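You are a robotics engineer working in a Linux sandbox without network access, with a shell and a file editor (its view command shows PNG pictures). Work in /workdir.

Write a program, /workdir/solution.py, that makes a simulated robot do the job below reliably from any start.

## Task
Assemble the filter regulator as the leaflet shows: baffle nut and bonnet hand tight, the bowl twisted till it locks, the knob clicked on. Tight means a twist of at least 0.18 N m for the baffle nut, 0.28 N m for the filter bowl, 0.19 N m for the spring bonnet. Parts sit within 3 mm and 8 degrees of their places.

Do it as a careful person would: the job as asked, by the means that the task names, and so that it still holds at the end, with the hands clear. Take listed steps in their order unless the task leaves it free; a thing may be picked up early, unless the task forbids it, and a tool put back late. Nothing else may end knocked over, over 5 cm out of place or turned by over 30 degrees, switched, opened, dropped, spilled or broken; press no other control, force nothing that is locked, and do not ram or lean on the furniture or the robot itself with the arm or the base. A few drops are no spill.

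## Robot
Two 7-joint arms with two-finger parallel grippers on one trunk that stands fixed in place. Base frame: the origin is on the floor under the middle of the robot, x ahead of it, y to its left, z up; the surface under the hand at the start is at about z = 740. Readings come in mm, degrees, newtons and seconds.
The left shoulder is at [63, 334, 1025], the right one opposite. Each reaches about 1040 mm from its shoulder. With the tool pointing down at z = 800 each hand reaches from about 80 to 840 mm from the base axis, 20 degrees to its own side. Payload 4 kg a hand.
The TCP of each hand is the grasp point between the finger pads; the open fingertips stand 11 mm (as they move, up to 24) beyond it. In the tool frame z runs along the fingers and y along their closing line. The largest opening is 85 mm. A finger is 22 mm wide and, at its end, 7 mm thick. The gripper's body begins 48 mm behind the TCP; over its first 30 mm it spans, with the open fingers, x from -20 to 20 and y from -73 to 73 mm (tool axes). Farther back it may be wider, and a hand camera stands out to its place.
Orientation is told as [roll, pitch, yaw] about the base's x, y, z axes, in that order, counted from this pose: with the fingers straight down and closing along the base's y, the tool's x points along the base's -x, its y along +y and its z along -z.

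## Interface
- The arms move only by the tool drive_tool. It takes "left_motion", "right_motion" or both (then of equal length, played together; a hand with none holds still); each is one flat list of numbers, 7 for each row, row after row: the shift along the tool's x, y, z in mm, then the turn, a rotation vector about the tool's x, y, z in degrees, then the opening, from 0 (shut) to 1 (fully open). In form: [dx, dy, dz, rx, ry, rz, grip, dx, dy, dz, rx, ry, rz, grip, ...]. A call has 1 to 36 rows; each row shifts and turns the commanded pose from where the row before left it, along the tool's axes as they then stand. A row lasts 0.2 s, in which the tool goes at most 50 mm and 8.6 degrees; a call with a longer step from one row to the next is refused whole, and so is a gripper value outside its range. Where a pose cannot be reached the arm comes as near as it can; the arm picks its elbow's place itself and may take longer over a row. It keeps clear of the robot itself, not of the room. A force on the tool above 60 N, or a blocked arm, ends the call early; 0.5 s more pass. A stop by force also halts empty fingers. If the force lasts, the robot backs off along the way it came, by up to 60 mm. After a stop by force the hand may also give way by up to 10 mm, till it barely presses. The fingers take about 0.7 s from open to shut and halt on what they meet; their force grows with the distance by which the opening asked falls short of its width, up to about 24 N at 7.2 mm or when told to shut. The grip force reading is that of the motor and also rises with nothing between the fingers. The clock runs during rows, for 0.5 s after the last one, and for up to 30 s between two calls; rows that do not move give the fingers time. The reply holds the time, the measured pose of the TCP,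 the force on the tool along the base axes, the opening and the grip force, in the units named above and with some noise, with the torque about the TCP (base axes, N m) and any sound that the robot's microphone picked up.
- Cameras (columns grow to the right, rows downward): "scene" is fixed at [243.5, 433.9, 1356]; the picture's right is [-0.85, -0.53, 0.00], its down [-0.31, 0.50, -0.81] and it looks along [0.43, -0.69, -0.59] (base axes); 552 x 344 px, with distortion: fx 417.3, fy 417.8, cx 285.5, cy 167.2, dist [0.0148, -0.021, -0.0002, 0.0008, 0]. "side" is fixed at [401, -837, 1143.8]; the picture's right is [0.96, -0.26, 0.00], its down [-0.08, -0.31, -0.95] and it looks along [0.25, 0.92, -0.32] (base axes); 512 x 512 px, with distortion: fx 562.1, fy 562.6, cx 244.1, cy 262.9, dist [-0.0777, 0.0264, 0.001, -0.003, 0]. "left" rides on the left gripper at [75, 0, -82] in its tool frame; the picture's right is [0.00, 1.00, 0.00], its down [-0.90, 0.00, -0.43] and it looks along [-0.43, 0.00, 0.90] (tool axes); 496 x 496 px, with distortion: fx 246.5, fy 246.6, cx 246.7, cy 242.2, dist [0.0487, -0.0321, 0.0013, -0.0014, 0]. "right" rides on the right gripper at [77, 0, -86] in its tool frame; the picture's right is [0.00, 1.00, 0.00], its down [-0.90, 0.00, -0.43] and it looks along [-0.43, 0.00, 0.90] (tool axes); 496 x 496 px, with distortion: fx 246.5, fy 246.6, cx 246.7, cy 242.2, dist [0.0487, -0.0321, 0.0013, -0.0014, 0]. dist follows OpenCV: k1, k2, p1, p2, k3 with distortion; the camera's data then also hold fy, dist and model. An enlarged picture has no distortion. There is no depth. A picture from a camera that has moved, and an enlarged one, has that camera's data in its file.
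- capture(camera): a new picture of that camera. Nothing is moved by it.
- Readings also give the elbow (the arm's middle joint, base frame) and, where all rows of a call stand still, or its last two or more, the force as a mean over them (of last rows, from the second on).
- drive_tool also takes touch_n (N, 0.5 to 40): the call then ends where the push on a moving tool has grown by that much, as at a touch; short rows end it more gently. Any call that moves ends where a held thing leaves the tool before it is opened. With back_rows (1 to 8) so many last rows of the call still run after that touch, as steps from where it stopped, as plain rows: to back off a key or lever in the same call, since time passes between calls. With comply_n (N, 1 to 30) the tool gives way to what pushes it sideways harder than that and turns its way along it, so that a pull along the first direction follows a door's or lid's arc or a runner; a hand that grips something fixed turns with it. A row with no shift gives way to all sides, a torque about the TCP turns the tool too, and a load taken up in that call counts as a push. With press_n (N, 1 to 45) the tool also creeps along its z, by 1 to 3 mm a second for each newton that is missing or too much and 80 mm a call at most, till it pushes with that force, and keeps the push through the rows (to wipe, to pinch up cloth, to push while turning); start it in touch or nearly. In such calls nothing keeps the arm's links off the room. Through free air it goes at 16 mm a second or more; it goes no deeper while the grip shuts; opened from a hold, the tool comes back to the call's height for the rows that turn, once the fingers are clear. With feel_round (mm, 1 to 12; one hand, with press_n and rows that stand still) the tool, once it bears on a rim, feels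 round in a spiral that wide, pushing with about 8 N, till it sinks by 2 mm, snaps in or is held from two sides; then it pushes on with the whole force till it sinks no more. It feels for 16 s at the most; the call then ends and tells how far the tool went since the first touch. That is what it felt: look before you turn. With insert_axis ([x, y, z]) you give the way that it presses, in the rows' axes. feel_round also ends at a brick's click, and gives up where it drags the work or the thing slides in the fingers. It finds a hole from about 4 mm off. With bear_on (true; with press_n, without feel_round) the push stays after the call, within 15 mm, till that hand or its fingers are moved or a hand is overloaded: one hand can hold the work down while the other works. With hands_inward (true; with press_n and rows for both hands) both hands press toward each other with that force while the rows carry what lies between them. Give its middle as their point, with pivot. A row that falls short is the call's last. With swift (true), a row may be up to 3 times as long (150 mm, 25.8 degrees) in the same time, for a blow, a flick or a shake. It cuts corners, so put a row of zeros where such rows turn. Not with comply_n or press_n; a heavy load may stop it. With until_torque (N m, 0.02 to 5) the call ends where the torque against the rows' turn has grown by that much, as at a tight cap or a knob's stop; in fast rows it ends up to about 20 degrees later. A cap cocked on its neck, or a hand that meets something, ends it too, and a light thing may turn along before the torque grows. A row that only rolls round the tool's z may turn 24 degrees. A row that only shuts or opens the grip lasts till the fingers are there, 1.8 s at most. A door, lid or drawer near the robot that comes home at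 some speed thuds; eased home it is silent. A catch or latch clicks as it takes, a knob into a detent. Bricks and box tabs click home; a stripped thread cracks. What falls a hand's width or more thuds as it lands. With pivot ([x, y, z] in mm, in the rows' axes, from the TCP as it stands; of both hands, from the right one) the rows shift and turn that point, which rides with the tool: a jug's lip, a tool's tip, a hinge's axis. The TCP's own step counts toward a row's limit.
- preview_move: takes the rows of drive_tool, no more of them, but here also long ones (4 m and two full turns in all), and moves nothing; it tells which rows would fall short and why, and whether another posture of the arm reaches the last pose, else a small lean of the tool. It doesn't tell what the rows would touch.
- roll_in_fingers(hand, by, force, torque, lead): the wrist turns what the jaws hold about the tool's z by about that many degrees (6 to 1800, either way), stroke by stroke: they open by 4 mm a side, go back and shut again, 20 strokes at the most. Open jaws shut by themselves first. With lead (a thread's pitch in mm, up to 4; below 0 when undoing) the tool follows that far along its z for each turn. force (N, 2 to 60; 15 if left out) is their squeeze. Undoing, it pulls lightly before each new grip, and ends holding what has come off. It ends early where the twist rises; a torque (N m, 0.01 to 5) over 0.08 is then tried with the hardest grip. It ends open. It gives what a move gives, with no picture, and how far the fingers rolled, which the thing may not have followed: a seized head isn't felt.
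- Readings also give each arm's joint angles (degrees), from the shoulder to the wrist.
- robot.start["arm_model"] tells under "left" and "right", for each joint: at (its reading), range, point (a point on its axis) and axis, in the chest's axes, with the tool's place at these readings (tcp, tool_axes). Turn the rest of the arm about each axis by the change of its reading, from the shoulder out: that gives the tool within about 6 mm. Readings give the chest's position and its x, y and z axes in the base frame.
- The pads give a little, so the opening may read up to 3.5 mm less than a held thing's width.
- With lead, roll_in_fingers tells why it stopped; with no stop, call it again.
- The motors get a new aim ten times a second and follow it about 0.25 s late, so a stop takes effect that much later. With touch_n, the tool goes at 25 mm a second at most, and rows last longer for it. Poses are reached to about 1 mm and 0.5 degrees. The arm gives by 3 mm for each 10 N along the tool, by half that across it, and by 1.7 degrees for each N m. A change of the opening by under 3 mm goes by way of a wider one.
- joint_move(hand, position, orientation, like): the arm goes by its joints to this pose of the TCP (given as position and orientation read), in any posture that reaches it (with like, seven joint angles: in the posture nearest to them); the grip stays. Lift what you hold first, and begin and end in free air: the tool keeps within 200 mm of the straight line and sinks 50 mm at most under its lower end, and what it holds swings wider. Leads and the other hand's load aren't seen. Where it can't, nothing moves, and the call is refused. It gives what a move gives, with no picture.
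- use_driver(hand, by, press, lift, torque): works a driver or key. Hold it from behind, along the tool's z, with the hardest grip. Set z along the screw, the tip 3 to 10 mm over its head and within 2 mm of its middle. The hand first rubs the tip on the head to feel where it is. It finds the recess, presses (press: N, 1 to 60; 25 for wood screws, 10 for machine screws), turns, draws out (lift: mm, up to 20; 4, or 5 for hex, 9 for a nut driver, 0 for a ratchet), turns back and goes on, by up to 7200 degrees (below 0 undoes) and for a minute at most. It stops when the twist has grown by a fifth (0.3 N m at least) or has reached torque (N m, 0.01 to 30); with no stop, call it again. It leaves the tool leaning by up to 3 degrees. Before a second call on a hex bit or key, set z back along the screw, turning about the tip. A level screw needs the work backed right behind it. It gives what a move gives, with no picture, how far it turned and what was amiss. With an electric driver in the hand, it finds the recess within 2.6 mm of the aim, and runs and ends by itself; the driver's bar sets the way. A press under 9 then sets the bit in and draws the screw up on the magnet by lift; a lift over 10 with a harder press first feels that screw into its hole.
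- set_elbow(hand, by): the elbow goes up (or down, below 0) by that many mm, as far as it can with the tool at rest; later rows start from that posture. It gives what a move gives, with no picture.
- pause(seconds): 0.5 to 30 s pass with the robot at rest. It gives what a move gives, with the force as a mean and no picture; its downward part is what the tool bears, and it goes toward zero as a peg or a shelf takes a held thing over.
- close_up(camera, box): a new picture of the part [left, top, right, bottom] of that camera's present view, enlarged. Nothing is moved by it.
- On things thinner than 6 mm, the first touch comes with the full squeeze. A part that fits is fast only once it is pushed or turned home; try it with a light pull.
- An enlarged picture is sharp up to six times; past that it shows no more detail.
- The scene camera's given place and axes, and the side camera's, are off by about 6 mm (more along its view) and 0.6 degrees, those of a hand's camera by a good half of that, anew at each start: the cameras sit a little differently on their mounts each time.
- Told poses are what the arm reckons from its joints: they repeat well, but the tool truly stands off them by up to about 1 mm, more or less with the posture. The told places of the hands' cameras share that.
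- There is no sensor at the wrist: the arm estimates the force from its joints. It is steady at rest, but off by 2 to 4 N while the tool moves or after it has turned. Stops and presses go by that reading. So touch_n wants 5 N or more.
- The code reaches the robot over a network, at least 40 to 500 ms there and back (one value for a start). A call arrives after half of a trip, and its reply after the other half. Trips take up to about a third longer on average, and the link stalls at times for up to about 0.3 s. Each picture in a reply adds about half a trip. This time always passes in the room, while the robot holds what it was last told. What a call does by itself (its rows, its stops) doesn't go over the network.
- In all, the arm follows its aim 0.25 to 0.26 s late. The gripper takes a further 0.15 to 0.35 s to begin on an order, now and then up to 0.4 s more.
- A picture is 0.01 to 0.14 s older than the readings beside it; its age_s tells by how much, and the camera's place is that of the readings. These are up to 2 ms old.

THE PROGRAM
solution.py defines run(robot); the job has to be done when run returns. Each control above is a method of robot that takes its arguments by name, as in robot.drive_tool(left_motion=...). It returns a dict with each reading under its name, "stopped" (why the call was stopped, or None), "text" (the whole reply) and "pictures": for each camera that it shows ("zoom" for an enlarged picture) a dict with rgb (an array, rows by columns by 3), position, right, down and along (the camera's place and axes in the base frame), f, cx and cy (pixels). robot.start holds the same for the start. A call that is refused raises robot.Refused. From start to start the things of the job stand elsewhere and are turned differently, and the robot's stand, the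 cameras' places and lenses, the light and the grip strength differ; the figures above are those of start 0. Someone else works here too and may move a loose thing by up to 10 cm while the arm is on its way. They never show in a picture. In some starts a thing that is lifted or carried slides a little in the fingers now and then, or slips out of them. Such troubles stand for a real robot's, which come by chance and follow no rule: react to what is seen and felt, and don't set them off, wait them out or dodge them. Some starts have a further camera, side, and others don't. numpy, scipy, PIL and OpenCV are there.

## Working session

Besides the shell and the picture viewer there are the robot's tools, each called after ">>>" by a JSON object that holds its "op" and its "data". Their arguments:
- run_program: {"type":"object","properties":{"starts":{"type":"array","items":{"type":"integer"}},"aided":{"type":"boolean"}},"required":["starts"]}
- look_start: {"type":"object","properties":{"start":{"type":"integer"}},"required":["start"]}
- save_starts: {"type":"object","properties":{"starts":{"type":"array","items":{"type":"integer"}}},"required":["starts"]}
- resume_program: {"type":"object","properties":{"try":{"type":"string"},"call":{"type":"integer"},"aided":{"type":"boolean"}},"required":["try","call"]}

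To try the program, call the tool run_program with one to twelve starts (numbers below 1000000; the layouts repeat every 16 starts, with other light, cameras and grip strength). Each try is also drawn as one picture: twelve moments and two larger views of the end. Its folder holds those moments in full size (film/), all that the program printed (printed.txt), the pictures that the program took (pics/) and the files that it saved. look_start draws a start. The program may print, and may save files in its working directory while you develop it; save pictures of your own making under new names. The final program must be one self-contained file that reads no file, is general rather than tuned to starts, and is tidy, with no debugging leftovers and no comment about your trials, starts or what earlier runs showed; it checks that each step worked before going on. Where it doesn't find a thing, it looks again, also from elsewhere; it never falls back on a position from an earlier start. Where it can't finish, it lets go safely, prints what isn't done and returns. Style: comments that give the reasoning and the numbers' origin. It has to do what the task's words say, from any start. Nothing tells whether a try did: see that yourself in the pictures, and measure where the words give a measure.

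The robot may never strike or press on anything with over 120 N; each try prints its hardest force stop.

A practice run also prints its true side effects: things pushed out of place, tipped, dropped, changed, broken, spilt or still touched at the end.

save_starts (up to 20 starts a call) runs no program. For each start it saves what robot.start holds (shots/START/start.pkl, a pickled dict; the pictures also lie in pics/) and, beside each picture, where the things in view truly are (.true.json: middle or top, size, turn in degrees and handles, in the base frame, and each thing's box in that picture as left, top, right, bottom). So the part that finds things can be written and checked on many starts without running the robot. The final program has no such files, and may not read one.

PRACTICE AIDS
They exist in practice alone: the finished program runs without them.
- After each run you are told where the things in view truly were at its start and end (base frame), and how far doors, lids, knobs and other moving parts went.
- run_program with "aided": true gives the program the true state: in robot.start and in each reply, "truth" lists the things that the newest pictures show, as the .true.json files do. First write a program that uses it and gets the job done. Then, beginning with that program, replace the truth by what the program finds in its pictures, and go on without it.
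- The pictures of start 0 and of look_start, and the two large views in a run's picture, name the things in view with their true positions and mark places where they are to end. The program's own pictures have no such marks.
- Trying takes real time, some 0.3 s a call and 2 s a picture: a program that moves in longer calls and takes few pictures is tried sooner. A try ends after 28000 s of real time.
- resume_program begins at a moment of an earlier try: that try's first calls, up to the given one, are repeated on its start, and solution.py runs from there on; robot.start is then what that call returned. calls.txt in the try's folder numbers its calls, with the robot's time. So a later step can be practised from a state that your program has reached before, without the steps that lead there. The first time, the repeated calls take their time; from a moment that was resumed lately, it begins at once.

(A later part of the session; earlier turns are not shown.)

```bash
cd /workdir; python3 dev/sm.py runs/031_start4 runs/031_start16 runs/031_start7; for d in runs/031_*; do echo $d $(grep -c feel_round $d/calls.log) $(grep heard $d/calls.log | sed 's/.*heard//' | cut -c1-60 | tr '\n' ';'); done
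```

```text
== runs/031_start4

2 shift filter element left lean 0 gap
38 shift head right lean 0 gap Lleft[-0.18,0.21,-0.0]740.74 Lleft[-0.0,-0.01,-0.0]740.7 Lright[-0.4,-0.27,0.0]740.17 Lright[-0.02,-0.01,0.0]740.23
85 set on swirl ring left gap H[0.2,-0.1,0.0].73 FOOT 43.99 I[-0.0,0.46,36.98]
106 set on filter element left gap H[0.1,-0.1,-0.0].5 H[-0.0,0.0,-0.0].54 FOOT 44.88 I[-0.0,-0.6,45.62]
140 set on baffle nut left gap H[-1.5,-0.1,-0.0].49 FOOT 82.77 I[0.0,0.03,82.8] I[0.0,0.05,82.89] R970 R720 R296s .68 .67 .48 I[0.0,0.03,76.8]
231 set on filter bowl left gap H[0.6,-0.3,0.0].56 H[-0.0,-0.1,0.0].53 FOOT 44.81 FOOT 37.31 I[-0.0,0.02,38.16] I[0.0,0.04,38.24] .67 .53 .83 I[0.0,0.03,37.84]
319 shift valve poppet left lean 15 gap
336 !!  the valve poppet slipped out of the fingers
340 set on valve poppet left gap H[0.2,1.0,-0.0].39 H[-0.0,-0.1,-0.0].36 FOOT 28.7 I[0.11,-0.14,17.01]
385 set on diaphragm right gap H[0.1,-0.2,0.0].58 FOOT 35.97 I[-0.32,-0.34,35.92]
412 set on range spring left gap H[0.2,0.4,0.0].31 FOOT 40.53 I[0.18,-0.22,39.33]
438 set on spring bonnet right gap H[-0.2,-0.2,-0.0].52 H[0.1,0.1,-0.0].52 FOOT 41.39 I[0.0,0.03,41.02] I[0.0,0.03,40.97] R703s .58 .56 .67 I[0.0,0.0,35.96]
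519 shift setting knob right lean 8 gap
537 set on setting knob right gap H[0.5,0.0,0.0].64 FOOT 76.14 snap I[0.0,0.06,76.23]
== runs/031_start16

2 shift filter element left lean 8 gap
38 shift head right lean 8 gap Lleft[0.11,-0.22,0.0]740.61 Lleft[0.0,0.01,-0.0]740.74 Lright[-0.06,0.03,0.0]740.48 Lright[-0.0,-0.0,-0.0]740.4
86 set on swirl ring left gap H[0.4,-0.0,0.0].74 FOOT 43.52 I[-0.0,0.07,35.56]
107 set on filter element left gap H[0.0,-0.0,-0.0].58 H[-0.0,0.0,-0.0].64 FOOT 45.12 I[0.01,-0.49,44.35]
141 set on baffle nut left gap H[0.4,-0.0,-0.0].55 FOOT 82.98 I[-0.0,0.14,82.49] I[-0.0,0.17,82.55] R850 R720 R399s .27 .12 .25 .25 I[-0.0,0.12,76.59]
233 set on filter bowl left gap H[0.6,-0.1,-0.0].57 H[-0.0,0.1,-0.0].53 FOOT 37.37 I[-0.0,0.1,38.05] I[-0.0,0.06,37.5] .35 .3 .34 .47 I[-0.0,0.09,37.05]
319 set on valve poppet right gap H[-0.0,-0.9,-0.0].39 H[0.3,-0.3,-0.0].39 FOOT 28.8 I[-0.06,-0.05,16.49]
350 set on diaphragm right gap H[-0.0,0.1,0.0].51 FOOT 35.89 I[-0.29,-0.25,36.29]
377 set on range spring right gap H[-0.2,-0.1,-0.0].4 FOOT 40.1 I[-0.34,0.83,40.88]
403 set on spring bonnet right gap H[-0.0,-0.1,0.0].6 H[0.0,0.0,0.0].59 FOOT 40.86 I[-0.0,0.06,41.33] I[-0.01,0.16,40.4] R696s .3 .26 .41 I[-0.0,0.04,36.18]
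484 set on setting knob right gap H[-0.2,-0.0,0.0].73 FOOT 76.13 snap I[-0.0,0.04,76.4]
== runs/031_start7

2 shift head right lean -8 gap Lleft[-0.14,-0.29,-0.0]740.75 Lleft[-0.01,0.0,-0.0]740.8 Lright[-0.09,-0.26,-0.0]740.03 Lright[-0.0,0.0,-0.0]740.07
63 set on swirl ring right gap H[0.2,0.0,0.0].74 FOOT 42.63 I[-0.01,0.21,35.5]
84 set on filter element left gap
98 !!  the filter element is not where it was
102 set on filter element right gap H[-0.0,0.0,0.0].57 H[0.0,0.0,0.0].63 FOOT 45.16 I[0.0,-0.05,44.55]
141 set on baffle nut left gap HSLID(0.38)[1.1,-0.0,0.0].53 FOOT 80.81 I[0.0,-0.04,82.6] I[0.0,-0.09,82.74] R970 R720 R302s .17 .2 .34 .16 .34 .28 I[0.0,-0.06,76.72]
235 set on filter bowl right gap H[0.0,-0.0,0.0].51 H[0.0,0.0,0.0].48 FOOT 37.1 I[0.0,-0.07,38.21] I[0.0,-0.04,38.17] .7 .91 .77 I[0.0,-0.06,37.14]
321 shift valve poppet left lean 15 gap
343 set on valve poppet left gap HSLID(0.3)[1.8,1.2,-1.0].4 H[-0.1,-0.0,0.0].42 FOOT 32.7 FOOT 29.0 I[0.25,-0.28,17.78]
377 set on diaphragm left gap H[-0.2,-0.1,-0.0].56 FOOT 35.79 I[0.07,-0.08,36.09]
404 shift range spring left lean 15 gap
424 set on range spring left gap H[-0.5,-0.1,-0.0].33 FOOT 40.21 I[0.02,-0.04,40.08]
450 set on spring bonnet right gap H[-0.2,0.2,0.0].52 H[0.0,-0.0,0.0].57 FOOT 41.31 I[0.0,-0.07,40.78] I[-0.0,-0.04,40.87] R672s .26 .4 .39 I[0.0,-0.05,35.83]
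532 set on setting knob right gap H[0.0,0.2,0.0].55 FOOT 76.5 snap I[0.0,-0.11,76.21]
runs/031_start100 1 : snap;
runs/031_start101 0 : snap;
runs/031_start102 0 : snap;
runs/031_start103 0 : snap;
runs/031_start104 1 : snap;
runs/031_start105 0 : snap;
runs/031_start106 1 : snap;
runs/031_start14 0 : snap;
runs/031_start15 0 : snap;
runs/031_start16 0 : snap;
runs/031_start4 1 : snap;
runs/031_start7 1 : snap;
```

View /workdir/runs/031_start4/film.png

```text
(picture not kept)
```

```bash
cd /workdir; awk '/^19[0-9] |^2[0-2][0-9] /{p=1} /^229 /{p=0} p' runs/031_start4/calls.log | cut -c1-170 | head -60; echo; awk '/^319 /||/^320 /{p=1} /^341 /{p=0} p' runs/031_start4/calls.log | cut -c1-200 | grep -v "# fit"
```

```text
190 268.6  right: 2 [570.1 -73.4 863.6] yaw 0.0 j 123 F [-1.9 1.0 1.7] T 0.02 w 55.1 
191 270.0  right: 2 [570.1 -73.4 863.6] yaw 0.0 j 123 F [-1.4 0.2 1.3] T 0.04 w 45.2 
192 271.6  right: 5 touch_n: 8 [570.3 -73.2 844.0] yaw 0.0 j 122 F [1.4 0.4 -0.3] T -0.02 w 45.2 
193 273.2  right: 2 [570.4 -73.1 844.2] yaw 0.0 j 122 F [1.6 0.4 0.6] T -0.05 w 34.3 g 40 
194 274.2  right: 2 [570.4 -73.1 844.2] yaw 0.0 j 122 F [0.3 -0.8 4.0] T -0.08 w 34.3 g 40 
195 279.6  right: 24 [570.0 -72.9 843.6] yaw -179.9 j -35 F [3.9 2.9 0.1] T 0.11 w 34.3 g 40 
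196 281.3  right: 2 [569.9 -73.0 843.5] yaw -180.0 j -35 F [3.7 2.1 -1.6] T 0.06 w 42.2 
197 282.3  right: 2 [570.0 -73.0 843.6] yaw -180.0 j -35 F [3.7 2.5 -1.9] T 0.07 w 42.2 
198 285.7  right: 14 [569.8 -73.1 843.1] yaw -90.0 j 43 F [2.0 2.4 -2.7] T -0.06 w 42.2 
199 352.3 roll_in_fingers hand: right by: 1080 force: 20 lead: 1.0 torque: 0.25 [570.0 -73.2 839.7] yaw 20.2 j -164 F [1.4 -0.6 -1.4] T -0.08 w 48.8 fingers rolled: 970.0
200 413.6 roll_in_fingers hand: right by: 1080 force: 20 lead: 1.0 torque: 0.25 [570.2 -72.7 836.8] yaw 20.3 j -164 F [2.6 0.5 -1.2] T 0.03 w 48.8 fingers rolled: 720.0 s
201 453.8 roll_in_fingers hand: right by: 578 force: 20 lead: 1.0 torque: 0.25 [570.2 -73.2 836.6] yaw 140.0 j -61 F [4.3 1.6 -1.3] T -0.05 w 48.8 stopped: the twist at t
202 455.8  right: 7 [570.4 -73.4 836.5] yaw -116.7 j -1 F [3.1 1.1 -1.6] T -0.01 w 48.8 
203 456.9  right: 2 [570.1 -73.1 837.4] yaw -116.2 j 0 F [2.5 0.8 -2.7] T -0.03 w 48.8 
204 458.5  right: 5 [570.1 -73.1 837.6] yaw -90.0 j 24 F [2.8 1.0 -1.5] T 0.03 w 48.8 
205 459.5  right: 2 [570.3 -73.2 837.6] yaw -96.2 j 19 F [3.6 1.3 -1.6] T 0.01 w 48.8 
206 460.5  right: 2 [570.4 -72.8 838.2] yaw -102.0 j 13 F [3.6 1.7 -2.9] T -0.08 w 48.8 
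207 461.5  right: 2 [570.7 -73.3 838.0] yaw -108.2 j 7 F [3.7 0.8 -2.4] T -0.1 w 48.8 
208 462.6  right: 2 [570.2 -73.6 837.5] yaw -114.1 j 2 F [4.8 2.2 -1.7] T -0.16 w 48.8 
209 463.6  right: 2 [570.5 -73.7 837.4] yaw -119.9 j -3 F [3.5 1.3 -1.4] T -0.14 w 48.8 
210 464.6  right: 2 [570.2 -73.5 837.7] yaw -125.8 j -9 F [3.7 1.9 -2.4] T -0.09 w 48.8 
211 465.6  right: 2 [570.2 -73.8 837.4] yaw -132.1 j -15 F [3.6 1.0 -1.6] T -0.11 w 48.8 
212 466.6  right: 2 [570.2 -73.8 837.3] yaw -137.8 j -20 F [4.4 1.9 -2.1] T -0.06 w 48.8 
213 467.6  right: 2 [570.8 -73.6 837.7] yaw -143.9 j -26 F [4.6 2.4 -2.9] T -0.02 w 48.8 
214 468.7  right: 2 [570.3 -73.6 838.1] yaw -150.0 j -32 F [3.2 1.2 -2.8] T -0.01 w 48.8 
215 470.4  right: 4 [570.3 -73.1 837.7] yaw -95.8 j 18 F [3.6 1.7 -2.3] T 0.04 w 48.8 
216 471.4  right: 2 [570.6 -73.5 837.4] yaw -102.2 j 13 F [5.5 1.1 -2.2] T 0.14 w 48.8 
217 473.3  right: 2 [570.4 -73.5 837.6] yaw -102.1 j 13 F [4.5 -0.2 -1.5] T 0.21 w 32.7 g 40 
218 474.5  right: 2 [570.0 -73.4 837.6] yaw -104.4 j 10 F [1.9 0.6 0.2] T 0.55 w 32.7 g 40 
   # twist 0.68
219 475.5  right: 2 [569.5 -73.6 837.5] yaw -105.5 j 10 F [1.5 -1.4 -1.3] T 0.54 w 32.7 g 40 
   # twist 0.67
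220 476.6  right: 2 [569.9 -73.5 837.5] yaw -106.5 j 9 F [1.9 0.3 -2.8] T 0.35 w 32.7 g 40 
   # twist 0.48
221 478.0  right: 2 [570.1 -73.5 837.8] yaw -107.0 j 8 F [3.5 1.1 -3.2] T 0.18 w 40.9 
222 479.4  right: 4 [570.3 -73.3 862.8] yaw -107.0 j 8 F [3.0 1.5 -3.2] T -0.01 w 40.9 
223 483.2  right: 16 [570.2 -74.6 862.1] yaw -0.2 j 112 F [2.4 0.3 -1.5] T -0.16 w 55.4 
   # fit 98 head [569.2, -33.4, -0.0] d [-0.3, -0.1, -0.0] yaw 90.5 q 0.65 | true-fit [-0.2, 0.4, 0.0] 90.0
   # fit 99 baffle nut [567.3, -73.3, 82.5] d [-2.2, 0.0, -0.0] q 0.22 | true-fit [2.7, 0.3, -5.5]
   # fit 100 baffle nut [569.6, -73.3, 76.6] d [0.1, 0.0, -0.0] q 0.53 | true-fit [0.4, 0.3, 0.4]
   # inspect [0.0, 0.03, 76.8]
225 485.3  right: 2 [570.4 -74.7 862.5] yaw -0.3 j 112 F [2.9 0.7 -3.5] T -0.14 w 75.6 
226 486.7  right: 4 [569.5 -74.2 900.3] yaw -0.3 j 113 F [1.6 0.8 -2.6] T -0.15 w 75.6 
227 488.1  left: 2 [568.5 29.9 765.8] yaw 90.5 j 91 F [0.8 0.5 -1.2] T -0.21 w 76.9 
228 489.9  left: 6 [567.9 75.8 811.9] yaw 90.5 j 92 F [0.8 -1.2 -0.9] T -0.12 w 76.9 

319 637.2  left: 17 [629.3 170.3 1029.6] yaw -0.1 j 148 F [-3.1 -0.3 -3.3] T -0.14 w 85.1 
   # site [568.36, -32.01, 739.91] 90.43 []
   # shift valve poppet left lean 15 gap 8.0
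328 643.5  right: 11 [439.8 -420.0 1020.1] yaw -0.2 j 138 F [1.8 2.7 -1.0] T -0.09 w 85.1 
329 646.9  left: 8 [756.9 61.4 900.2] yaw 0.0 j 142 F [-5.3 -1.5 -1.7] T -0.11 w 17.5 
330 651.9  left: 22 touch_n: 14 [757.6 61.6 800.7] yaw 0.0 j 138 F [2.4 2.0 -1.6] T -0.05 w 17.5 
332 653.2  left: 2 [757.6 61.5 800.9] yaw 0.0 j 138 F [2.4 1.9 -1.5] T -0.03 w 17.5 
333 655.0  left: 6 touch_n: 8 [757.7 61.2 776.6] yaw 0.0 j 137 F [-1.2 0.5 1.0] T 0.1 w 17.5 
334 656.4  left: 2 [757.7 61.1 776.7] yaw -0.2 j 137 F [-2.6 -0.2 0.2] T 0.12 w 5.6 g 38 
335 657.6  left: 3 [757.5 60.9 788.7] yaw -0.2 j 137 F [-1.6 -1.4 -1.0] T -0.08 w 5.6 g 38 
336 659.9  left: 8 [697.7 101.1 788.8] yaw -0.1 j 127 F [0.2 0.9 1.0] T -0.02 w 0.0 g 32 
   # MISHAP the valve poppet slipped out of the fingers
337 660.6  left: 9 [697.6 101.1 788.7] yaw -0.1 j 127 F [-0.1 1.4 1.4] T -0.12 w 0.0 g 32 stopped: stopped in row 1 (left hand): the held thing left the tool; the commanded pose is now the measured on
338 663.1  left: 9 [697.4 100.5 900.7] yaw -0.2 j 134 F [0.1 0.4 0.7] T -0.2 w 0.0 g 32 
   # STATE 338
339 666.3  left: 8 [630.1 169.7 1030.7] yaw -0.1 j 148 F [-0.6 -2.2 -0.5] T -0.04 w 85.1 
340 669.1  right: 11 [630.2 -170.1 1030.2] yaw -0.2 j 137 F [-0.2 0.1 -0.4] T -0.03 w 85.1 
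   # site [568.43, -31.95, 739.91] 90.43 []
   # set on valve poppet left gap 8.0
363 689.2  right: 11 [440.4 -420.0 1020.1] yaw -0.2 j 138 F [-0.7 1.4 -1.4] T 0.06 w 85.1 
364 692.6  left: 8 [700.0 100.2 900.2] yaw 39.8 j 111 F [0.4 -0.1 1.0] T -0.03 w 18.2 
365 697.6  left: 22 touch_n: 14 [700.4 100.8 797.5] yaw 39.8 j 108 F [1.1 -1.6 0.6] T 0.07 w 18.2 
367 698.9  left: 2 [699.2 100.8 797.7] yaw 39.8 j 107 F [2.2 -0.3 0.7] T -0.05 w 18.2 
368 700.7  left: 6 touch_n: 8 [699.4 100.8 773.4] yaw 39.8 j 107 F [-3.0 1.4 0.0] T 0.19 w 18.2 
369 702.3  left: 2 [699.4 101.1 773.6] yaw 40.2 j 106 F [-2.7 0.8 0.7] T 0.11 w 5.6 g 38 
370 703.5  left: 3 [699.5 101.0 785.4] yaw 40.2 j 106 F [-2.2 0.1 -1.8] T 0.09 w 5.6 g 38 
371 707.2  left: 15 [568.0 7.1 828.7] yaw 40.2 j 87 F [-2.2 0.3 -2.2] T 0.13 w 5.6 g 38 
   # error [-0.69, 0.21, -5.19]
373 708.8  left: 2 [567.0 7.9 823.4] yaw 40.2 j 87 F [-2.7 -1.1 -2.1] T 0.26 w 5.6 g 38 
   # error [0.31, -0.59, -6.89]
374 710.0  left: 3 touch_n: 6 [568.0 7.3 816.6] yaw 40.2 j 87 F [0.8 -1.6 -1.0] T -0.04 w 5.6 g 38 
   # error [-0.87, 0.01, -2.06]
376 711.6  left: 2 [567.0 8.0 814.8] yaw 40.2 j 87 F [0.7 0.4 0.0] T -0.02 w 5.6 g 38 
   # error [0.13, -0.69, -1.76]
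377 712.6  left: 2 [566.4 7.0 812.5] yaw 40.2 j 86 F [0.1 0.4 0.5] T 0.03 w 5.6 g 38 
   # error [0.73, 0.31, -0.96]
378 713.6  left: 2 [567.5 6.6 811.5] yaw 40.2 j 87 F [1.1 0.8 0.2] T -0.1 w 5.6 g 38 
   # error [-0.37, 0.7, -8.96]
379 715.6  left: 7 touch_n: 6 [567.8 7.5 802.3] yaw 40.2 j 86 F [-1.7 -0.2 1.2] T 0.09 w 5.6 g 38 
   # foot at 28.7 
380 717.1  left: 2 [567.5 7.4 802.8] yaw 40.2 j 86 F [-0.3 -0.8 2.5] T -0.08 w 9.9 
381 718.6  left: 4 [567.2 7.6 826.9] yaw 40.2 j 87 F [-0.1 -0.8 -0.5] T -0.15 w 9.9 
382 720.2  left: 2 [567.2 7.5 827.0] yaw 40.2 j 87 F [-0.5 -0.5 -0.3] T -0.12 w 28.1 
   # inspect [0.11, -0.14, 17.01]
   # STATE 383
384 723.3  left: 10 [629.2 169.3 1030.6] yaw 0.2 j 147 F [-1.4 -0.2 1.1] T -0.27 w 85.1 
385 726.1  right: 11 [630.0 -169.5 1029.8] yaw -0.2 j 137 F [-1.0 0.9 0.2] T 0.01 w 85.1 
   # site [568.76, -32.18, 740.01] 90.39 []
   # set on diaphragm right gap 8.0
393 731.9  left: 11 [439.3 419.5 1019.4] yaw 0.1 j 167 F [-1.6 -1.2 0.8] T -0.15 w 84.8 
394 734.7  right: 6 [668.2 -251.7 899.9] yaw -0.2 j 140 F [0.0 0.1 -1.1] T 0.09 w 22.4 
395 739.7  right: 22 touch_n: 14 [668.2 -252.1 796.9] yaw 0.3 j 137 F [0.3 0.9 1.1] T -0.12 w 22.4 
397 741.1  right: 2 [668.2 -252.0 797.2] yaw 0.3 j 137 F [-0.3 1.0 0.5] T -0.11 w 22.4 
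398 742.9  right: 6 touch_n: 8 [667.7 -251.6 773.7] yaw 0.2 j 136 F [0.1 0.1 0.9] T 0.07 w 22.4 
399 744.3  right: 2 [667.7 -251.6 773.7] yaw 0.2 j 136 F [0.1 -0.3 0.6] T 0.05 w 10.9 g 40 
400 745.5  right: 3 [668.4 -251.1 785.9] yaw 0.3 j 136 F [-0.9 0.1 -0.2] T 0.02 w 10.9 g 40 
401 752.0  right: 29 [568.7 7.8 830.1] yaw -40.1 j 72 F [1.2 0.4 -0.4] T -0.06 w 10.9 g 40 
   # error [-1.89, 0.78, -5.39]
403 753.8  right: 2 [567.4 8.6 824.7] yaw -40.1 j 72 F [1.4 0.1 -0.7] T -0.02 w 10.9 g 39 
   # error [-0.59, -0.02, -1.49]
404 754.8  right: 2 [567.4 8.6 823.8] yaw -40.1 j 72 F [0.6 0.9 0.0] T 0.01 w 10.9 g 40 
   # error [-0.59, -0.02, -2.09]
405 755.8  right: 2 [567.0 8.5 821.2] yaw -40.1 j 72 F [0.4 -0.2 1.1] T 0.05 w 10.9 g 39 
   # error [-0.19, 0.07, -14.49]
406 758.6  right: 11 touch_n: 6 [567.4 8.2 809.7] yaw -40.2 j 72 F [2.5 -0.8 4.6] T -0.04 w 10.9 g 40 
   # foot at 35.97 
407 760.7  right: 2 [567.3 8.2 809.5] yaw -40.1 j 72 F [0.9 0.4 -1.3] T -0.06 w 18.2 
408 762.1  right: 4 [567.0 8.7 830.8] yaw -40.1 j 72 F [0.3 -1.4 -2.7] T -0.15 w 18.2 
409 763.5  right: 2 [567.0 8.8 830.7] yaw -40.1 j 73 F [1.6 -0.1 -2.0] T -0.13 w 33.3 
   # inspect [-0.32, -0.34, 35.92]
   # STATE 410
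411 766.7  right: 10 [630.2 -169.5 1031.0] yaw 0.1 j 137 F [0.3 -0.1 -1.1] T -0.01 w 85.1 
412 769.5  left: 11 [630.4 169.9 1030.2] yaw 0.1 j 146 F [-0.9 -1.3 0.9] T -0.21 w 85.1 
   # site [568.4, -32.47, 740.0] 90.5 []
   # set on range spring left gap 8.0
419 775.0  right: 11 [439.6 -419.7 1021.0] yaw 0.1 j 138 F [1.1 -0.6 -0.2] T -0.02 w 85.1 
420 777.7  left: 6 [580.5 102.5 899.8] yaw 0.1 j 130 F [-3.1 1.5 1.2] T -0.19 w 31.4 
421 782.1  left: 19 touch_n: 14 [580.2 103.3 812.0] yaw 0.1 j 127 F [1.6 -1.6 -0.5] T 0.2 w 31.4 
423 783.4  left: 2 [580.0 102.3 812.4] yaw 0.1 j 126 F [0.6 -3.0 -1.7] T 0.14 w 31.4 
424 785.6  left: 8 touch_n: 8 [580.5 102.1 779.4] yaw 0.1 j 125 F [0.7 1.1 1.9] T -0.06 w 31.4 
425 787.2  left: 2 [580.5 102.1 779.4] yaw 0.1 j 125 F [0.7 1.3 1.9] T -0.07 w 18.8 g 39 
426 788.4  left: 3 [580.1 102.3 791.7] yaw 0.1 j 126 F [1.4 0.5 1.4] T -0.29 w 18.8 g 39 
427 791.3  left: 11 [568.3 7.7 842.2] yaw 39.8 j 87 F [0.5 1.9 3.3] T 0.01 w 18.8 g 40 
   # error [-0.79, 0.4, -4.85]
429 793.0  left: 2 [567.8 7.9 837.7] yaw 39.8 j 87 F [2.1 1.4 2.5] T 0.04 w 18.8 g 39 
   # error [-0.29, 0.2, -1.85]
430 794.0  left: 2 [567.9 8.2 835.5] yaw 39.8 j 87 F [0.8 2.0 4.0] T -0.01 w 18.8 g 40 
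   # error [-0.39, -0.1, -1.15]
431 795.0  left: 2 [567.8 8.1 834.9] yaw 39.8 j 87 F [1.6 2.2 3.4] T 0.04 w 18.8 g 40 
   # error [-0.29, -0.01, -18.85]
432 798.5  left: 14 touch_n: 6 [567.7 8.0 819.9] yaw 39.8 j 86 F [-1.0 0.7 4.8] T -0.04 w 18.8 g 40 
   # foot at 40.53 
433 800.3  left: 2 [567.6 8.0 819.9] yaw 39.8 j 86 F [0.3 0.1 -0.3] T -0.04 w 26.4 
434 801.9  left: 5 [567.5 8.2 849.6] yaw 39.8 j 87 F [0.3 -1.2 -2.2] T -0.18 w 26.4 
435 803.3  left: 2 [567.5 8.2 849.5] yaw 39.8 j 87 F [0.5 -1.7 -2.2] T -0.14 w 40.3 
   # inspect [0.18, -0.22, 39.33]
   # STATE 436
437 806.5  left: 10 [630.0 170.5 1030.8] yaw -0.1 j 147 F [0.3 -1.5 -2.6] T -0.08 w 85.1 
438 809.4  right: 11 [630.3 -169.4 1031.0] yaw 0.1 j 137 F [0.0 -1.1 -0.4] T -0.13 w 85.1 
   # site [568.33, -32.5, 740.01] 90.5 []
   # set on spring bonnet right gap 8.0
444 814.9  left: 11 [439.3 419.2 1020.9] yaw -0.1 j 165 F [0.1 -0.8 -2.6] T -0.18 w 85.1 
445 817.1  right: 6 [570.6 -171.6 900.7] yaw 0.0 j 120 F [0.4 -1.4 0.6] T -0.03 w 41.2 
446 820.9  right: 16 touch_n: 14 [570.2 -171.3 829.7] yaw 0.0 j 117 F [0.4 2.3 0.1] T 0.01 w 41.2 
448 822.3  right: 2 [570.4 -171.3 829.9] yaw 0.0 j 117 F [-0.2 1.8 -0.4] T 0.01 w 41.2 
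449 825.0  right: 10 touch_n: 8 [570.3 -171.8 787.6] yaw 0.0 j 115 F [-0.7 -0.4 -1.0] T -0.04 w 41.2 
450 826.6  right: 2 [570.3 -171.8 787.7] yaw 0.0 j 115 F [0.0 -0.5 -2.0] T -0.04 w 29.0 g 40 
451 827.8  right: 3 [570.2 -171.4 799.8] yaw 0.0 j 116 F [0.5 -0.2 -2.5] T -0.21 w 29.0 g 40 
452 832.6  right: 21 [568.9 6.7 870.1] yaw 0.0 j 113 F [-1.5 1.1 -1.7] T -0.03 w 29.0 g 40 
   # error [-0.3, 1.03, -6.44]
454 834.5  right: 2 [568.7 8.7 863.4] yaw 0.0 j 113 F [-1.1 -0.4 -1.0] T 0.03 w 29.0 g 40 
   # error [-0.1, -0.99, -22.74]
455 836.3  right: 6 touch_n: 6 [568.9 7.7 841.1] yaw 0.0 j 112 F [1.2 0.6 1.4] T 0.06 w 29.0 g 40 
   # error [-0.4, 0.32, -2.42]
457 838.3  right: 2 [568.9 7.8 838.3] yaw 0.0 j 112 F [1.1 -0.6 1.3] T 0.08 w 29.0 g 39 
   # error [-0.4, 0.22, -1.12]
458 839.3  right: 2 [568.9 7.7 837.3] yaw 0.0 j 112 F [1.0 0.0 1.6] T 0.09 w 29.0 g 39 
   # error [-0.4, 0.31, -1.62]
459 840.3  right: 2 [567.7 7.9 836.3] yaw 0.0 j 112 F [0.4 -1.8 1.2] T 0.07 w 29.0 g 40 
   # error [0.8, 0.11, -10.62]
460 842.8  right: 9 touch_n: 6 [568.0 8.2 829.1] yaw 0.0 j 112 F [0.6 3.5 -0.2] T -0.04 w 29.0 g 40 stopped: TOUCH row 9
   # foot at 41.39 
461 844.2  right: 2 [568.0 8.2 829.1] yaw 0.0 j 112 F [0.5 2.8 -0.7] T -0.02 w 37.0 
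462 846.0  right: 6 [567.9 8.4 871.9] yaw 0.1 j 114 F [0.8 2.5 -2.3] T -0.27 w 37.0 
463 847.5  right: 2 [568.0 8.3 871.8] yaw 0.0 j 114 F [0.8 2.3 -1.8] T -0.25 w 50.8 
   # inspect [0.0, 0.03, 41.02]
   # STATE 464
465 850.8  right: 9 [629.7 -170.7 1030.4] yaw 0.1 j 137 F [-0.3 2.0 -0.9] T -0.12 w 84.8 
466 853.6  left: 11 [629.6 168.9 1030.0] yaw -0.1 j 146 F [-2.5 -0.7 -4.3] T -0.03 w 85.1 
   # site [567.86, -32.11, 740.0] 90.73 []
471 859.0  left: 11 [439.9 420.0 1020.9] yaw -0.1 j 164 F [-0.6 -1.0 -2.6] T -0.02 w 85.1 
472 863.2  right: 16 [569.3 -141.6 900.1] yaw -89.4 j 58 F [-0.2 1.5 -3.2] T 0.11 w 79.9 
473 867.6  right: 19 touch_n: 14 [569.4 -141.9 810.7] yaw -89.3 j 61 F [1.3 0.3 0.7] T 0.02 w 79.9 
475 870.9  right: 2 [569.3 -133.3 804.3] yaw -89.3 j 60 F [2.1 1.4 1.2] T 0.11 w 79.9 
476 873.9  right: 12 touch_n: 10 [569.2 -94.3 765.5] yaw -89.3 j 59 F [1.0 -1.5 -0.3] T 0.14 w 79.9 
477 876.0  right: 2 [569.4 -94.3 765.6] yaw -89.3 j 59 F [-0.4 -1.3 -0.2] T 0.07 w 56.1 g 40 
478 880.4  left: 14 [566.7 9.0 899.9] yaw -0.1 j 125 F [-1.8 -0.9 -2.5] T -0.03 w 51.2 
479 882.8  left: 9 touch_n: 14 [566.4 9.8 862.7] yaw -0.1 j 123 F [1.0 0.2 0.3] T 0.07 w 51.2 
   # inspect [0.0, 0.03, 40.97]
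481 890.0  left: 28 [566.5 9.8 862.8] yaw -159.8 j -55 F [4.0 2.5 -0.2] T 0.28 w 51.2 
482 891.0  left: 2 [566.1 8.6 862.7] yaw -159.9 j -55 F [4.0 2.1 -1.0] T 0.3 w 41.2 
483 893.3  left: 8 touch_n: 8 [566.3 8.6 829.2] yaw -159.9 j -55 F [-0.7 -1.6 3.9] T 0.03 w 41.2 
484 894.7  left: 2 [566.4 8.4 829.6] yaw -159.9 j -55 F [0.2 -1.7 3.3] T -0.05 w 29.0 g 40 
485 895.7  left: 2 [566.4 8.3 829.5] yaw -159.9 j -55 F [-1.6 0.0 8.4] T -0.03 w 29.0 g 40 
486 901.1  left: 24 [567.6 8.7 828.1] yaw 19.9 j 102 F [-1.0 -0.7 5.0] T -0.09 w 29.0 g 40 
487 902.8  left: 2 [566.0 8.5 826.1] yaw 19.9 j 102 F [-2.4 0.4 1.6] T -0.23 w 37.0 
488 903.8  left: 2 [565.8 8.3 828.3] yaw 19.9 j 102 F [-2.8 -0.4 2.0] T -0.25 w 37.0 
489 907.1  left: 13 [566.0 8.5 828.5] yaw 109.9 j 23 F [-0.7 -1.7 1.9] T -0.1 w 37.0 
490 974.7 roll_in_fingers hand: left by: 1075 force: 20 lead: 2.0 torque: 0.27 [566.8 8.1 825.3] yaw 114.9 j 24 F [0.0 -0.1 3.7] T -0.18 w 43.9 stopped: the twist at the wrist rose to the torque asked
491 975.7  left: 2 [566.9 8.2 825.2] yaw 116.2 j 23 F [0.5 0.0 3.6] T -0.12 w 43.9 
492 976.7  left: 2 [566.7 8.1 824.2] yaw 116.2 j 23 F [0.5 0.5 3.8] T -0.09 w 43.6 
493 977.7  left: 2 [566.7 8.1 823.7] yaw 110.0 j 29 F [0.7 -0.4 3.3] T -0.07 w 43.9 
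494 978.8  left: 2 [566.7 7.8 824.3] yaw 104.3 j 34 F [-0.4 -0.1 3.9] T -0.17 w 43.9 
495 979.8  left: 2 [567.0 8.4 824.4] yaw 98.0 j 39 F [-1.6 0.5 3.4] T -0.17 w 43.9 
496 980.8  left: 2 [567.1 8.1 823.5] yaw 92.2 j 44 F [0.0 -1.6 2.3] T -0.21 w 43.6 
497 981.8  left: 2 [567.0 7.8 823.9] yaw 86.0 j 50 F [-0.6 0.4 3.9] T -0.34 w 43.9 
498 982.8  left: 2 [567.2 8.1 823.9] yaw 80.2 j 55 F [-1.2 -0.6 0.7] T -0.33 w 43.9 
499 983.8  left: 2 [567.3 7.9 823.8] yaw 74.1 j 60 F [-2.6 -0.8 3.2] T -0.28 w 43.9 
500 984.8  left: 2 [567.3 8.4 824.2] yaw 68.0 j 66 F [-3.1 -1.0 2.1] T -0.23 w 43.9 
501 985.9  left: 2 [567.0 8.2 823.4] yaw 62.2 j 70 F [-4.1 -1.5 2.6] T -0.18 w 43.6 
502 986.9  left: 2 [567.2 8.0 823.9] yaw 55.9 j 76 F [-2.2 -2.3 2.2] T -0.2 w 43.9 
503 987.9  left: 2 [567.4 8.1 824.1] yaw 50.0 j 81 F [-3.3 -1.3 2.6] T -0.18 w 43.9 
504 989.4  left: 4 [567.1 7.9 824.0] yaw 104.3 j 50 F [-1.0 0.0 1.9] T -0.23 w 43.9 
505 990.4  left: 2 [567.1 7.8 823.9] yaw 98.0 j 56 F [-1.6 -0.6 1.2] T -0.1 w 43.9 
506 992.0  left: 2 [567.1 7.7 823.9] yaw 98.1 j 56 F [-1.5 -0.3 1.0] T -0.07 w 29.0 g 40 
507 993.0  left: 2 [567.3 7.8 823.9] yaw 95.6 j 58 F [-0.4 -1.0 2.8] T 0.32 w 29.0 g 40 
   # twist 0.58
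508 994.1  left: 2 [567.5 7.8 823.9] yaw 94.6 j 59 F [-1.1 -0.5 3.4] T 0.3 w 29.0 g 40 
   # twist 0.56
509 995.1  left: 2 [567.7 7.9 823.9] yaw 93.8 j 59 F [-1.2 -0.9 3.6] T 0.41 w 29.0 g 40 
   # twist 0.67
510 996.3  left: 2 [566.9 8.2 824.0] yaw 93.2 j 60 F [-1.4 -1.4 3.2] T -0.02 w 37.0 
511 997.9  left: 5 [567.2 8.0 862.9] yaw 93.2 j 59 F [0.5 0.8 1.7] T -0.14 w 37.0 
512 1001.3  left: 14 [567.4 9.7 862.9] yaw -0.1 j 140 F [-1.9 0.7 0.7] T -0.56 w 50.8 
   # inspect [0.0, 0.0, 35.96]
514 1003.7  left: 4 [567.6 9.5 900.7] yaw 0.0 j 141 F [-3.0 -2.9 0.5] T -0.43 w 50.8 
515 1005.1  right: 2 [569.1 -94.5 765.6] yaw -89.4 j 59 F [-0.2 -1.9 0.9] T -0.02 w 76.9 
516 1006.9  right: 6 [569.5 -140.6 811.9] yaw -89.4 j 61 F [0.6 0.5 -0.2] T 0.19 w 76.9 
517 1008.9  right: 7 [569.5 -140.8 899.8] yaw -89.4 j 58 F [0.6 -0.3 -1.5] T 0.14 w 76.9 
   # STATE 517
518 1011.9  left: 9 [630.3 169.9 1031.2] yaw 0.0 j 159 F [-4.0 -0.9 1.1] T -0.56 w 84.8 
519 1016.3  right: 17 [630.0 -169.8 1030.1] yaw 0.2 j 138 F [-2.9 -1.5 -1.3] T -0.18 w 85.1 
   # site [567.41, -32.09, 740.0] 90.78 []
   # shift setting knob right lean 8 gap 8.0
524 1021.9  left: 11 [439.8 420.3 1020.4] yaw 0.0 j 175 F [-2.0 0.1 1.2] T -0.53 w 84.8 
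525 1024.5  right: 7 [733.7 -159.6 899.3] yaw 0.2 j 141 F [-2.8 -0.5 -0.1] T -0.19 w 43.9 
526 1029.3  right: 21 touch_n: 14 [734.0 -159.5 800.6] yaw 0.1 j 136 F [2.8 0.1 1.3] T 0.12 w 43.9 
528 1030.6  right: 2 [734.1 -159.4 800.9] yaw 0.1 j 136 F [2.6 -0.1 0.0] T 0.1 w 43.9 
529 1032.8  right: 8 touch_n: 8 [734.6 -159.2 768.6] yaw 0.1 j 135 F [-0.4 -0.1 0.8] T -0.02 w 43.9 
530 1034.4  right: 2 [734.6 -159.1 768.7] yaw 0.1 j 135 F [-0.4 -0.6 0.7] T -0.02 w 32.3 g 40 
531 1035.7  right: 3 [734.5 -159.0 781.0] yaw 0.1 j 135 F [-1.5 1.0 1.0] T -0.05 w 32.3 g 40 
532 1037.3  right: 5 [714.5 -159.1 779.9] yaw 0.1 j 131 F [-1.1 -0.4 0.4] T 0.14 w 32.3 g 40 
533 1039.5  right: 8 touch_n: 6 [715.0 -159.1 768.8] yaw 0.1 j 131 F [-2.7 -0.2 3.4] T 0.05 w 32.3 g 40 
534 1041.1  right: 2 [714.1 -158.8 766.6] yaw 0.1 j 131 F [-1.0 0.4 -0.9] T -0.04 w 44.6 
535 1042.3  right: 3 [714.4 -159.2 793.9] yaw 0.1 j 132 F [0.1 0.6 -0.9] T -0.12 w 44.6 
   # STATE 535
536 1044.8  right: 9 [629.2 -171.1 1029.9] yaw 0.1 j 137 F [-1.2 0.2 0.0] T -0.11 w 84.8 
537 1047.6  left: 11 [629.7 170.0 1030.3] yaw 0.0 j 148 F [-2.7 -3.2 -0.1] T -0.52 w 84.8 
   # site [567.24, -31.94, 740.0] 90.78 []
   # set on setting knob right gap 8.0
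542 1053.0  left: 11 [440.5 419.5 1020.9] yaw 0.0 j 169 F [-2.9 -1.9 2.1] T -0.33 w 84.8 
543 1055.5  right: 6 [713.8 -160.2 899.3] yaw 0.0 j 146 F [-1.7 0.3 0.3] T -0.1 w 44.9 
544 1060.3  right: 21 touch_n: 14 [713.7 -159.5 800.0] yaw 0.0 j 141 F [-0.4 -0.1 0.3] T 0.01 w 44.9 
546 1061.6  right: 2 [713.7 -159.4 800.2] yaw 0.0 j 141 F [0.7 -0.6 0.7] T -0.01 w 44.9 
547 1063.9  right: 8 touch_n: 8 [714.0 -159.7 768.2] yaw 0.0 j 141 F [0.5 2.2 -0.3] T 0.01 w 44.9 
548 1065.5  right: 2 [713.9 -159.7 768.3] yaw 0.0 j 141 F [1.0 2.3 -0.6] T 0.0 w 32.3 g 40 
549 1066.7  right: 3 [713.7 -159.7 780.6] yaw 0.0 j 141 F [-1.4 0.1 -2.1] T -0.22 w 32.3 g 40 
550 1072.0  right: 23 [567.1 8.7 864.7] yaw 0.0 j 113 F [1.2 -0.1 -1.0] T 0.04 w 32.3 g 40 
   # error [-0.63, -1.06, -4.47]
552 1073.9  right: 2 [566.4 8.0 860.4] yaw 0.0 j 113 F [1.1 1.7 -0.6] T 0.09 w 32.3 g 40 
   # error [0.07, -0.32, -1.67]
553 1074.9  right: 2 [566.5 8.1 858.2] yaw 0.0 j 113 F [0.2 0.7 -1.0] T 0.01 w 32.3 g 39 
   # error [-0.03, -0.42, -0.97]
554 1075.9  right: 2 [566.6 8.0 857.3] yaw 0.0 j 112 F [0.9 1.7 0.0] T -0.02 w 32.3 g 40 
   # error [-0.14, -0.33, -16.07]
555 1079.1  right: 12 touch_n: 6 [566.6 8.1 844.4] yaw 0.0 j 112 F [-1.0 0.9 -0.9] T -0.06 w 32.3 g 40 stopped: TOUCH row 12 heard: snap
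   # foot at 76.14 snap
556 1080.5  right: 2 [566.6 8.0 844.4] yaw 0.0 j 112 F [0.2 0.1 -1.0] T -0.05 w 40.3 
557 1082.1  right: 5 [566.7 8.3 876.7] yaw 0.0 j 114 F [-1.3 -0.6 -3.4] T -0.12 w 40.3 
558 1083.5  right: 2 [566.8 8.1 876.6] yaw 0.0 j 114 F [-1.0 -0.8 -2.3] T -0.12 w 54.5 
   # inspect [0.0, 0.06, 76.23]
560 1085.7  right: 2 [566.8 8.1 876.6] yaw 0.0 j 114 F [-0.9 -0.7 -2.3] T -0.11 w 74.2 
561 1087.0  right: 3 [566.9 8.1 900.1] yaw 0.0 j 115 F [-0.2 0.0 -2.8] T -0.12 w 74.2 
562 1088.4  left: 4 [440.6 419.4 1021.0] yaw 0.0 j 168 F [-4.3 0.2 2.0] T -0.53 w 84.8 
563 1092.4  right: 15 [440.0 -420.9 1019.5] yaw 0.0 j 138 F [-0.3 0.3 -2.8] T -0.06 w 85.1 
```

```bash
cd /workdir; for s in 14 15 100 101 102 103 104 105 106; do python3 dev/sm.py runs/031_start$s | grep -E "==|nut|bowl|bonnet|!!|FOOT.*FOOT" | sed -E 's/ I\[[^]]*\]//g; s/ gap//'; done
```

```text
== runs/031_start14
113 set on baffle nut left H[0.6,0.1,-0.0].49 FOOT 82.78 R850 R710 R425s .25 .28 .19 .34
204 set on filter bowl left H[0.3,-0.0,0.0].57 H[-0.3,0.0,0.0].48 FOOT 37.21 .93 1.28 1.07
375 set on spring bonnet right H[0.3,0.0,0.0].48 H[0.1,-0.0,0.0].45 FOOT 41.12 R706s .25 .52 .45 .38
== runs/031_start15
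114 set on baffle nut left H[-0.5,0.1,-0.0].39 FOOT 83.17 R870 R720 R373s .09 .1 .28 .24 .29 .37
209 set on filter bowl left H[0.3,-0.1,0.0].54 H[-0.3,-0.0,0.0].56 FOOT 37.09 .85 .85 .6
379 set on spring bonnet right H[-0.1,-0.1,0.0].5 H[0.1,-0.0,0.0].48 FOOT 41.16 R710s .3 .32 .54
== runs/031_start100
140 set on baffle nut left H[0.4,-0.1,0.0].59 FOOT 82.77 R850 R710 R409s .33 .23 .26 .38
231 set on filter bowl left H[0.0,-0.1,0.0].62 H[-0.2,-0.0,0.0].51 FOOT 37.2 .82 .75 .96
369 set on diaphragm right H[0.0,0.1,-0.0].47 FOOT 38.15 FOOT 37.65
427 set on spring bonnet right H[-0.2,0.3,0.0].56 H[0.1,0.0,0.0].54 FOOT 40.98 R706s .05 .23 .28 .23 .32 .24 .27
== runs/031_start101
2 shift spring bonnet right lean 0 Lleft[-0.13,0.07,-0.0]740.51 Lleft[-0.01,0.0,-0.0]740.52 Lright[-0.02,0.06,-0.0]739.68 Lright[-0.0,-0.0,0.0]739.64
111 set on baffle nut left H[-0.5,-0.1,-0.0].43 FOOT 82.88 R850 R720 R425s .18 .09 -.01 .12 .26 .19 .1 .34 .18 .52
208 set on filter bowl left H[-0.1,-0.2,0.0].53 H[-0.2,-0.1,0.0].55 FOOT 36.98 .68 .79 .76
400 set on spring bonnet right H[0.1,-0.1,0.0].56 H[0.0,0.0,0.0].53 FOOT 41.07 R706s .34 .34 .38
== runs/031_start102
116 set on baffle nut left HSLID(0.41)[0.9,0.1,1.3].62 FOOT 82.19 R850 R720 R399s .25 .31 .35
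206 set on filter bowl left H[0.4,0.0,0.0].57 H[-0.1,0.0,0.0].54 FOOT 37.21 .88 .93 .82
397 set on spring bonnet right H[0.0,0.1,0.0].51 H[0.1,0.0,0.0].5 FOOT 41.05 R690s .3 .53 .44
== runs/031_start103
110 set on baffle nut left H[-0.3,0.1,-0.0].45 FOOT 82.78 R970 R720 R270s .05 -.03 .4 .15 .13 .06 .3 .24 .05 .3
208 set on filter bowl right H[0.4,-0.1,0.0].55 H[-0.0,0.0,0.0].54 FOOT 37.3 .82 1.28 .94
403 !!  the range spring is not where it was
435 set on spring bonnet right H[0.2,0.1,0.0].5 H[0.0,0.0,0.0].49 FOOT 41.29 R713s .28 .24 .21 .44 .41
== runs/031_start104
70 set on swirl ring left H[-0.3,-0.1,-0.0].74 FOOT 85.19 FOOT 43.29
139 set on baffle nut left H[0.1,-0.1,-0.0].46 FOOT 82.97 R860 R720 R398s .17 .25 .2 .13 .01 .29 .3
233 set on filter bowl left H[-0.4,-0.2,-0.0].6 H[-0.1,-0.0,-0.0].57 FOOT 37.36 .5 .52 .43
402 set on spring bonnet right H[-0.1,-0.2,0.0].54 H[0.1,0.1,0.0].57 FOOT 41.04 R696s .16 .23 .26 .22 .3 .23 .33
== runs/031_start105
112 set on baffle nut right H[-0.4,-0.1,-0.0].39 FOOT 82.59 R950 R730 R296s .16 .25 .38 .26
203 set on filter bowl right H[0.3,-0.2,0.0].54 H[-0.0,0.1,0.0].47 FOOT 37.11 .63 .7 .74
373 set on spring bonnet right H[-0.1,0.1,0.0].54 H[0.1,-0.0,0.0].58 FOOT 41.32 R693s .21 .12 .34 .27 .2 .42
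== runs/031_start106
136 set on baffle nut left H[-0.8,-0.0,-0.0].42 FOOT 82.87 R880 R720 R373s .38 .33 .17 .38
228 set on filter bowl left H[0.4,-0.2,-0.0].56 H[0.0,0.0,-0.0].53 FOOT 37.17 .76 .92 .86
345 set on diaphragm right H[0.1,-0.0,0.0].55 FOOT 44.61 FOOT 35.91
401 set on spring bonnet right HSLID(0.19)[1.2,0.3,-5.6].57 H[0.1,0.1,0.0].56 FOOT 41.3 R710s .21 .39 .34 .32
```

```bash
cd /workdir; grep -n -E "STATE|roll_in" runs/031_start103/calls.log | cut -c1-330 | sed -n 1,30p; awk '/roll_in.*stopped/{p=1;n=0} p{print; n++} n>40{exit}' runs/031_start103/calls.log | cut -c1-110
```

```text
1:   # STATE 0
31:   # STATE 32
93:   # STATE 74
141:   # STATE 108
182:   # STATE 138
215:169 318.6 roll_in_fingers hand: right by: 1080 force: 20 lead: 1.0 torque: 0.25 [500.0 -10.5 841.9] yaw 19.4 j -171 F [0.6 0.3 1.8] T 0.05 w 51.2 fingers rolled: 970.0 strokes: 6
216:170 379.3 roll_in_fingers hand: right by: 1080 force: 20 lead: 1.0 torque: 0.25 [499.7 -10.8 839.0] yaw 18.9 j -171 F [0.5 -0.5 0.3] T -0.04 w 51.2 fingers rolled: 720.0 strokes: 5
217:171 420.4 roll_in_fingers hand: right by: 578 force: 20 lead: 1.0 torque: 0.25 [499.8 -10.9 838.7] yaw 143.0 j -67 F [-1.2 0.9 6.2] T -0.07 w 51.2 stopped: the twist at the wrist rose to the torque asked for fingers rolled: 270.0 strokes: 4
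266:   # STATE 206
313:   # STATE 238
376:   # STATE 292
399:   # STATE 314
444:   # STATE 345
481:   # STATE 372
502:   # STATE 392
517:   # STATE 405
557:   # STATE 433
600:   # STATE 461
628:487 983.6 roll_in_fingers hand: left by: 987 force: 20 lead: 2.0 torque: 0.27 [500.3 69.6 823.9] yaw 116.8 j 21 F [1.4 0.4 0.7] T -0.06 w 44.0 stopped: the twist at the wrist rose to the torque asked for fingers rolled: 713.0 strokes: 7
666:   # STATE 516
171 420.4 roll_in_fingers hand: right by: 578 force: 20 lead: 1.0 torque: 0.25 [499.8 -10.9 838.7] yaw 143.0 j
172 422.5  right: 7 [500.0 -10.9 838.5] yaw -113.6 j -10 F [-1.4 0.4 6.1] T 0.01 w 51.2 
173 423.5  right: 2 [499.9 -10.4 837.7] yaw -113.7 j -10 F [-1.1 0.5 6.2] T 0.16 w 51.2 
174 425.1  right: 5 [500.0 -10.4 838.1] yaw -90.2 j 12 F [-1.4 2.1 4.8] T -0.06 w 51.2 
175 426.1  right: 2 [500.0 -10.5 838.2] yaw -95.9 j 6 F [-0.5 1.4 4.6] T 0.01 w 51.2 
176 427.1  right: 2 [500.1 -10.7 838.1] yaw -102.0 j 1 F [-0.4 1.3 5.1] T -0.04 w 51.2 
177 428.1  right: 2 [499.2 -10.6 837.4] yaw -107.8 j -5 F [-0.2 0.3 6.0] T -0.02 w 51.2 
178 429.2  right: 2 [499.5 -11.0 837.3] yaw -114.1 j -11 F [-0.4 0.9 5.7] T -0.05 w 51.2 
179 430.2  right: 2 [499.6 -10.6 837.3] yaw -120.1 j -16 F [-0.5 0.5 5.5] T 0.08 w 51.2 
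180 431.2  right: 2 [499.9 -10.5 837.4] yaw -125.7 j -21 F [-0.3 0.6 6.5] T -0.02 w 51.2 
181 432.2  right: 2 [499.4 -10.6 838.2] yaw -132.0 j -27 F [-0.3 0.9 6.1] T 0.04 w 51.2 
182 433.3  right: 2 [499.5 -11.2 837.7] yaw -138.0 j -33 F [-0.8 0.8 6.8] T 0.02 w 51.2 
183 434.3  right: 2 [499.8 -10.4 837.4] yaw -144.1 j -38 F [-0.2 1.4 6.3] T 0.11 w 51.2 
184 435.3  right: 2 [500.1 -10.7 838.3] yaw -150.0 j -43 F [0.3 1.7 7.2] T 0.06 w 51.2 
185 437.1  right: 4 [499.8 -10.7 837.7] yaw -95.9 j 4 F [-1.4 0.8 5.5] T 0.11 w 51.2 
186 438.2  right: 2 [499.2 -10.5 838.2] yaw -101.8 j -2 F [-1.6 1.3 5.9] T 0.09 w 51.2 
187 439.6  right: 2 [499.2 -10.5 838.3] yaw -101.8 j -2 F [-1.3 0.7 6.1] T -0.1 w 34.0 g 38 
188 440.6  right: 2 [498.9 -10.5 838.3] yaw -104.9 j -4 F [-1.3 0.5 8.6] T 0.02 w 34.0 g 39 
   # twist 0.05
189 441.6  right: 2 [499.0 -10.5 838.3] yaw -107.7 j -7 F [-2.2 0.9 8.5] T -0.05 w 34.0 g 39 
   # twist -0.03
190 442.7  right: 2 [498.9 -10.5 838.2] yaw -110.6 j -10 F [-1.6 0.5 7.7] T 0.38 w 34.0 g 39 
   # twist 0.4
191 443.7  right: 2 [498.9 -10.5 838.2] yaw -111.8 j -11 F [-1.9 0.7 6.6] T 0.14 w 34.0 g 40 
   # twist 0.15
192 444.7  right: 2 [499.1 -10.6 838.2] yaw -114.9 j -14 F [-1.6 1.7 7.0] T 0.12 w 33.6 g 39 
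   # twist 0.13
193 445.8  right: 2 [498.9 -10.8 838.2] yaw -117.6 j -16 F [-2.1 1.2 7.4] T 0.06 w 33.2 g 39 
   # twist 0.06
194 446.9  right: 2 [498.8 -10.6 838.2] yaw -120.4 j -19 F [-1.6 2.1 6.3] T 0.31 w 33.2 g 39 
   # twist 0.3
195 447.9  right: 2 [499.1 -10.8 838.2] yaw -121.5 j -20 F [-3.5 1.9 6.2] T 0.25 w 33.2 g 39 
   # twist 0.24
196 448.9  right: 2 [499.0 -10.8 838.1] yaw -124.3 j -23 F [-3.3 2.9 6.0] T 0.07 w 33.2 g 39 
   # twist 0.05
197 449.9  right: 2 [499.0 -10.8 838.1] yaw -127.3 j -26 F [-4.2 2.9 6.0] T 0.32 w 32.8 g 38 
   # twist 0.3
198 451.1  right: 2 [499.2 -10.8 838.2] yaw -127.9 j -26 F [-1.4 2.5 6.7] T 0.0 w 41.2 
199 452.5  right: 4 [499.1 -10.7 863.2] yaw -127.8 j -25 F [0.0 1.5 6.1] T -0.09 w 41.2 
200 457.0  right: 19 [500.1 -11.9 862.4] yaw 0.2 j 98 F [-0.2 -1.1 0.1] T -0.02 w 56.0 
   # fit 83 head [499.2, 29.8, 0.0] d [-0.8, 0.0, 0.0] yaw 89.7 q 0.69 | true-fit [0.8, -0.8, -0.0] 89.0
```

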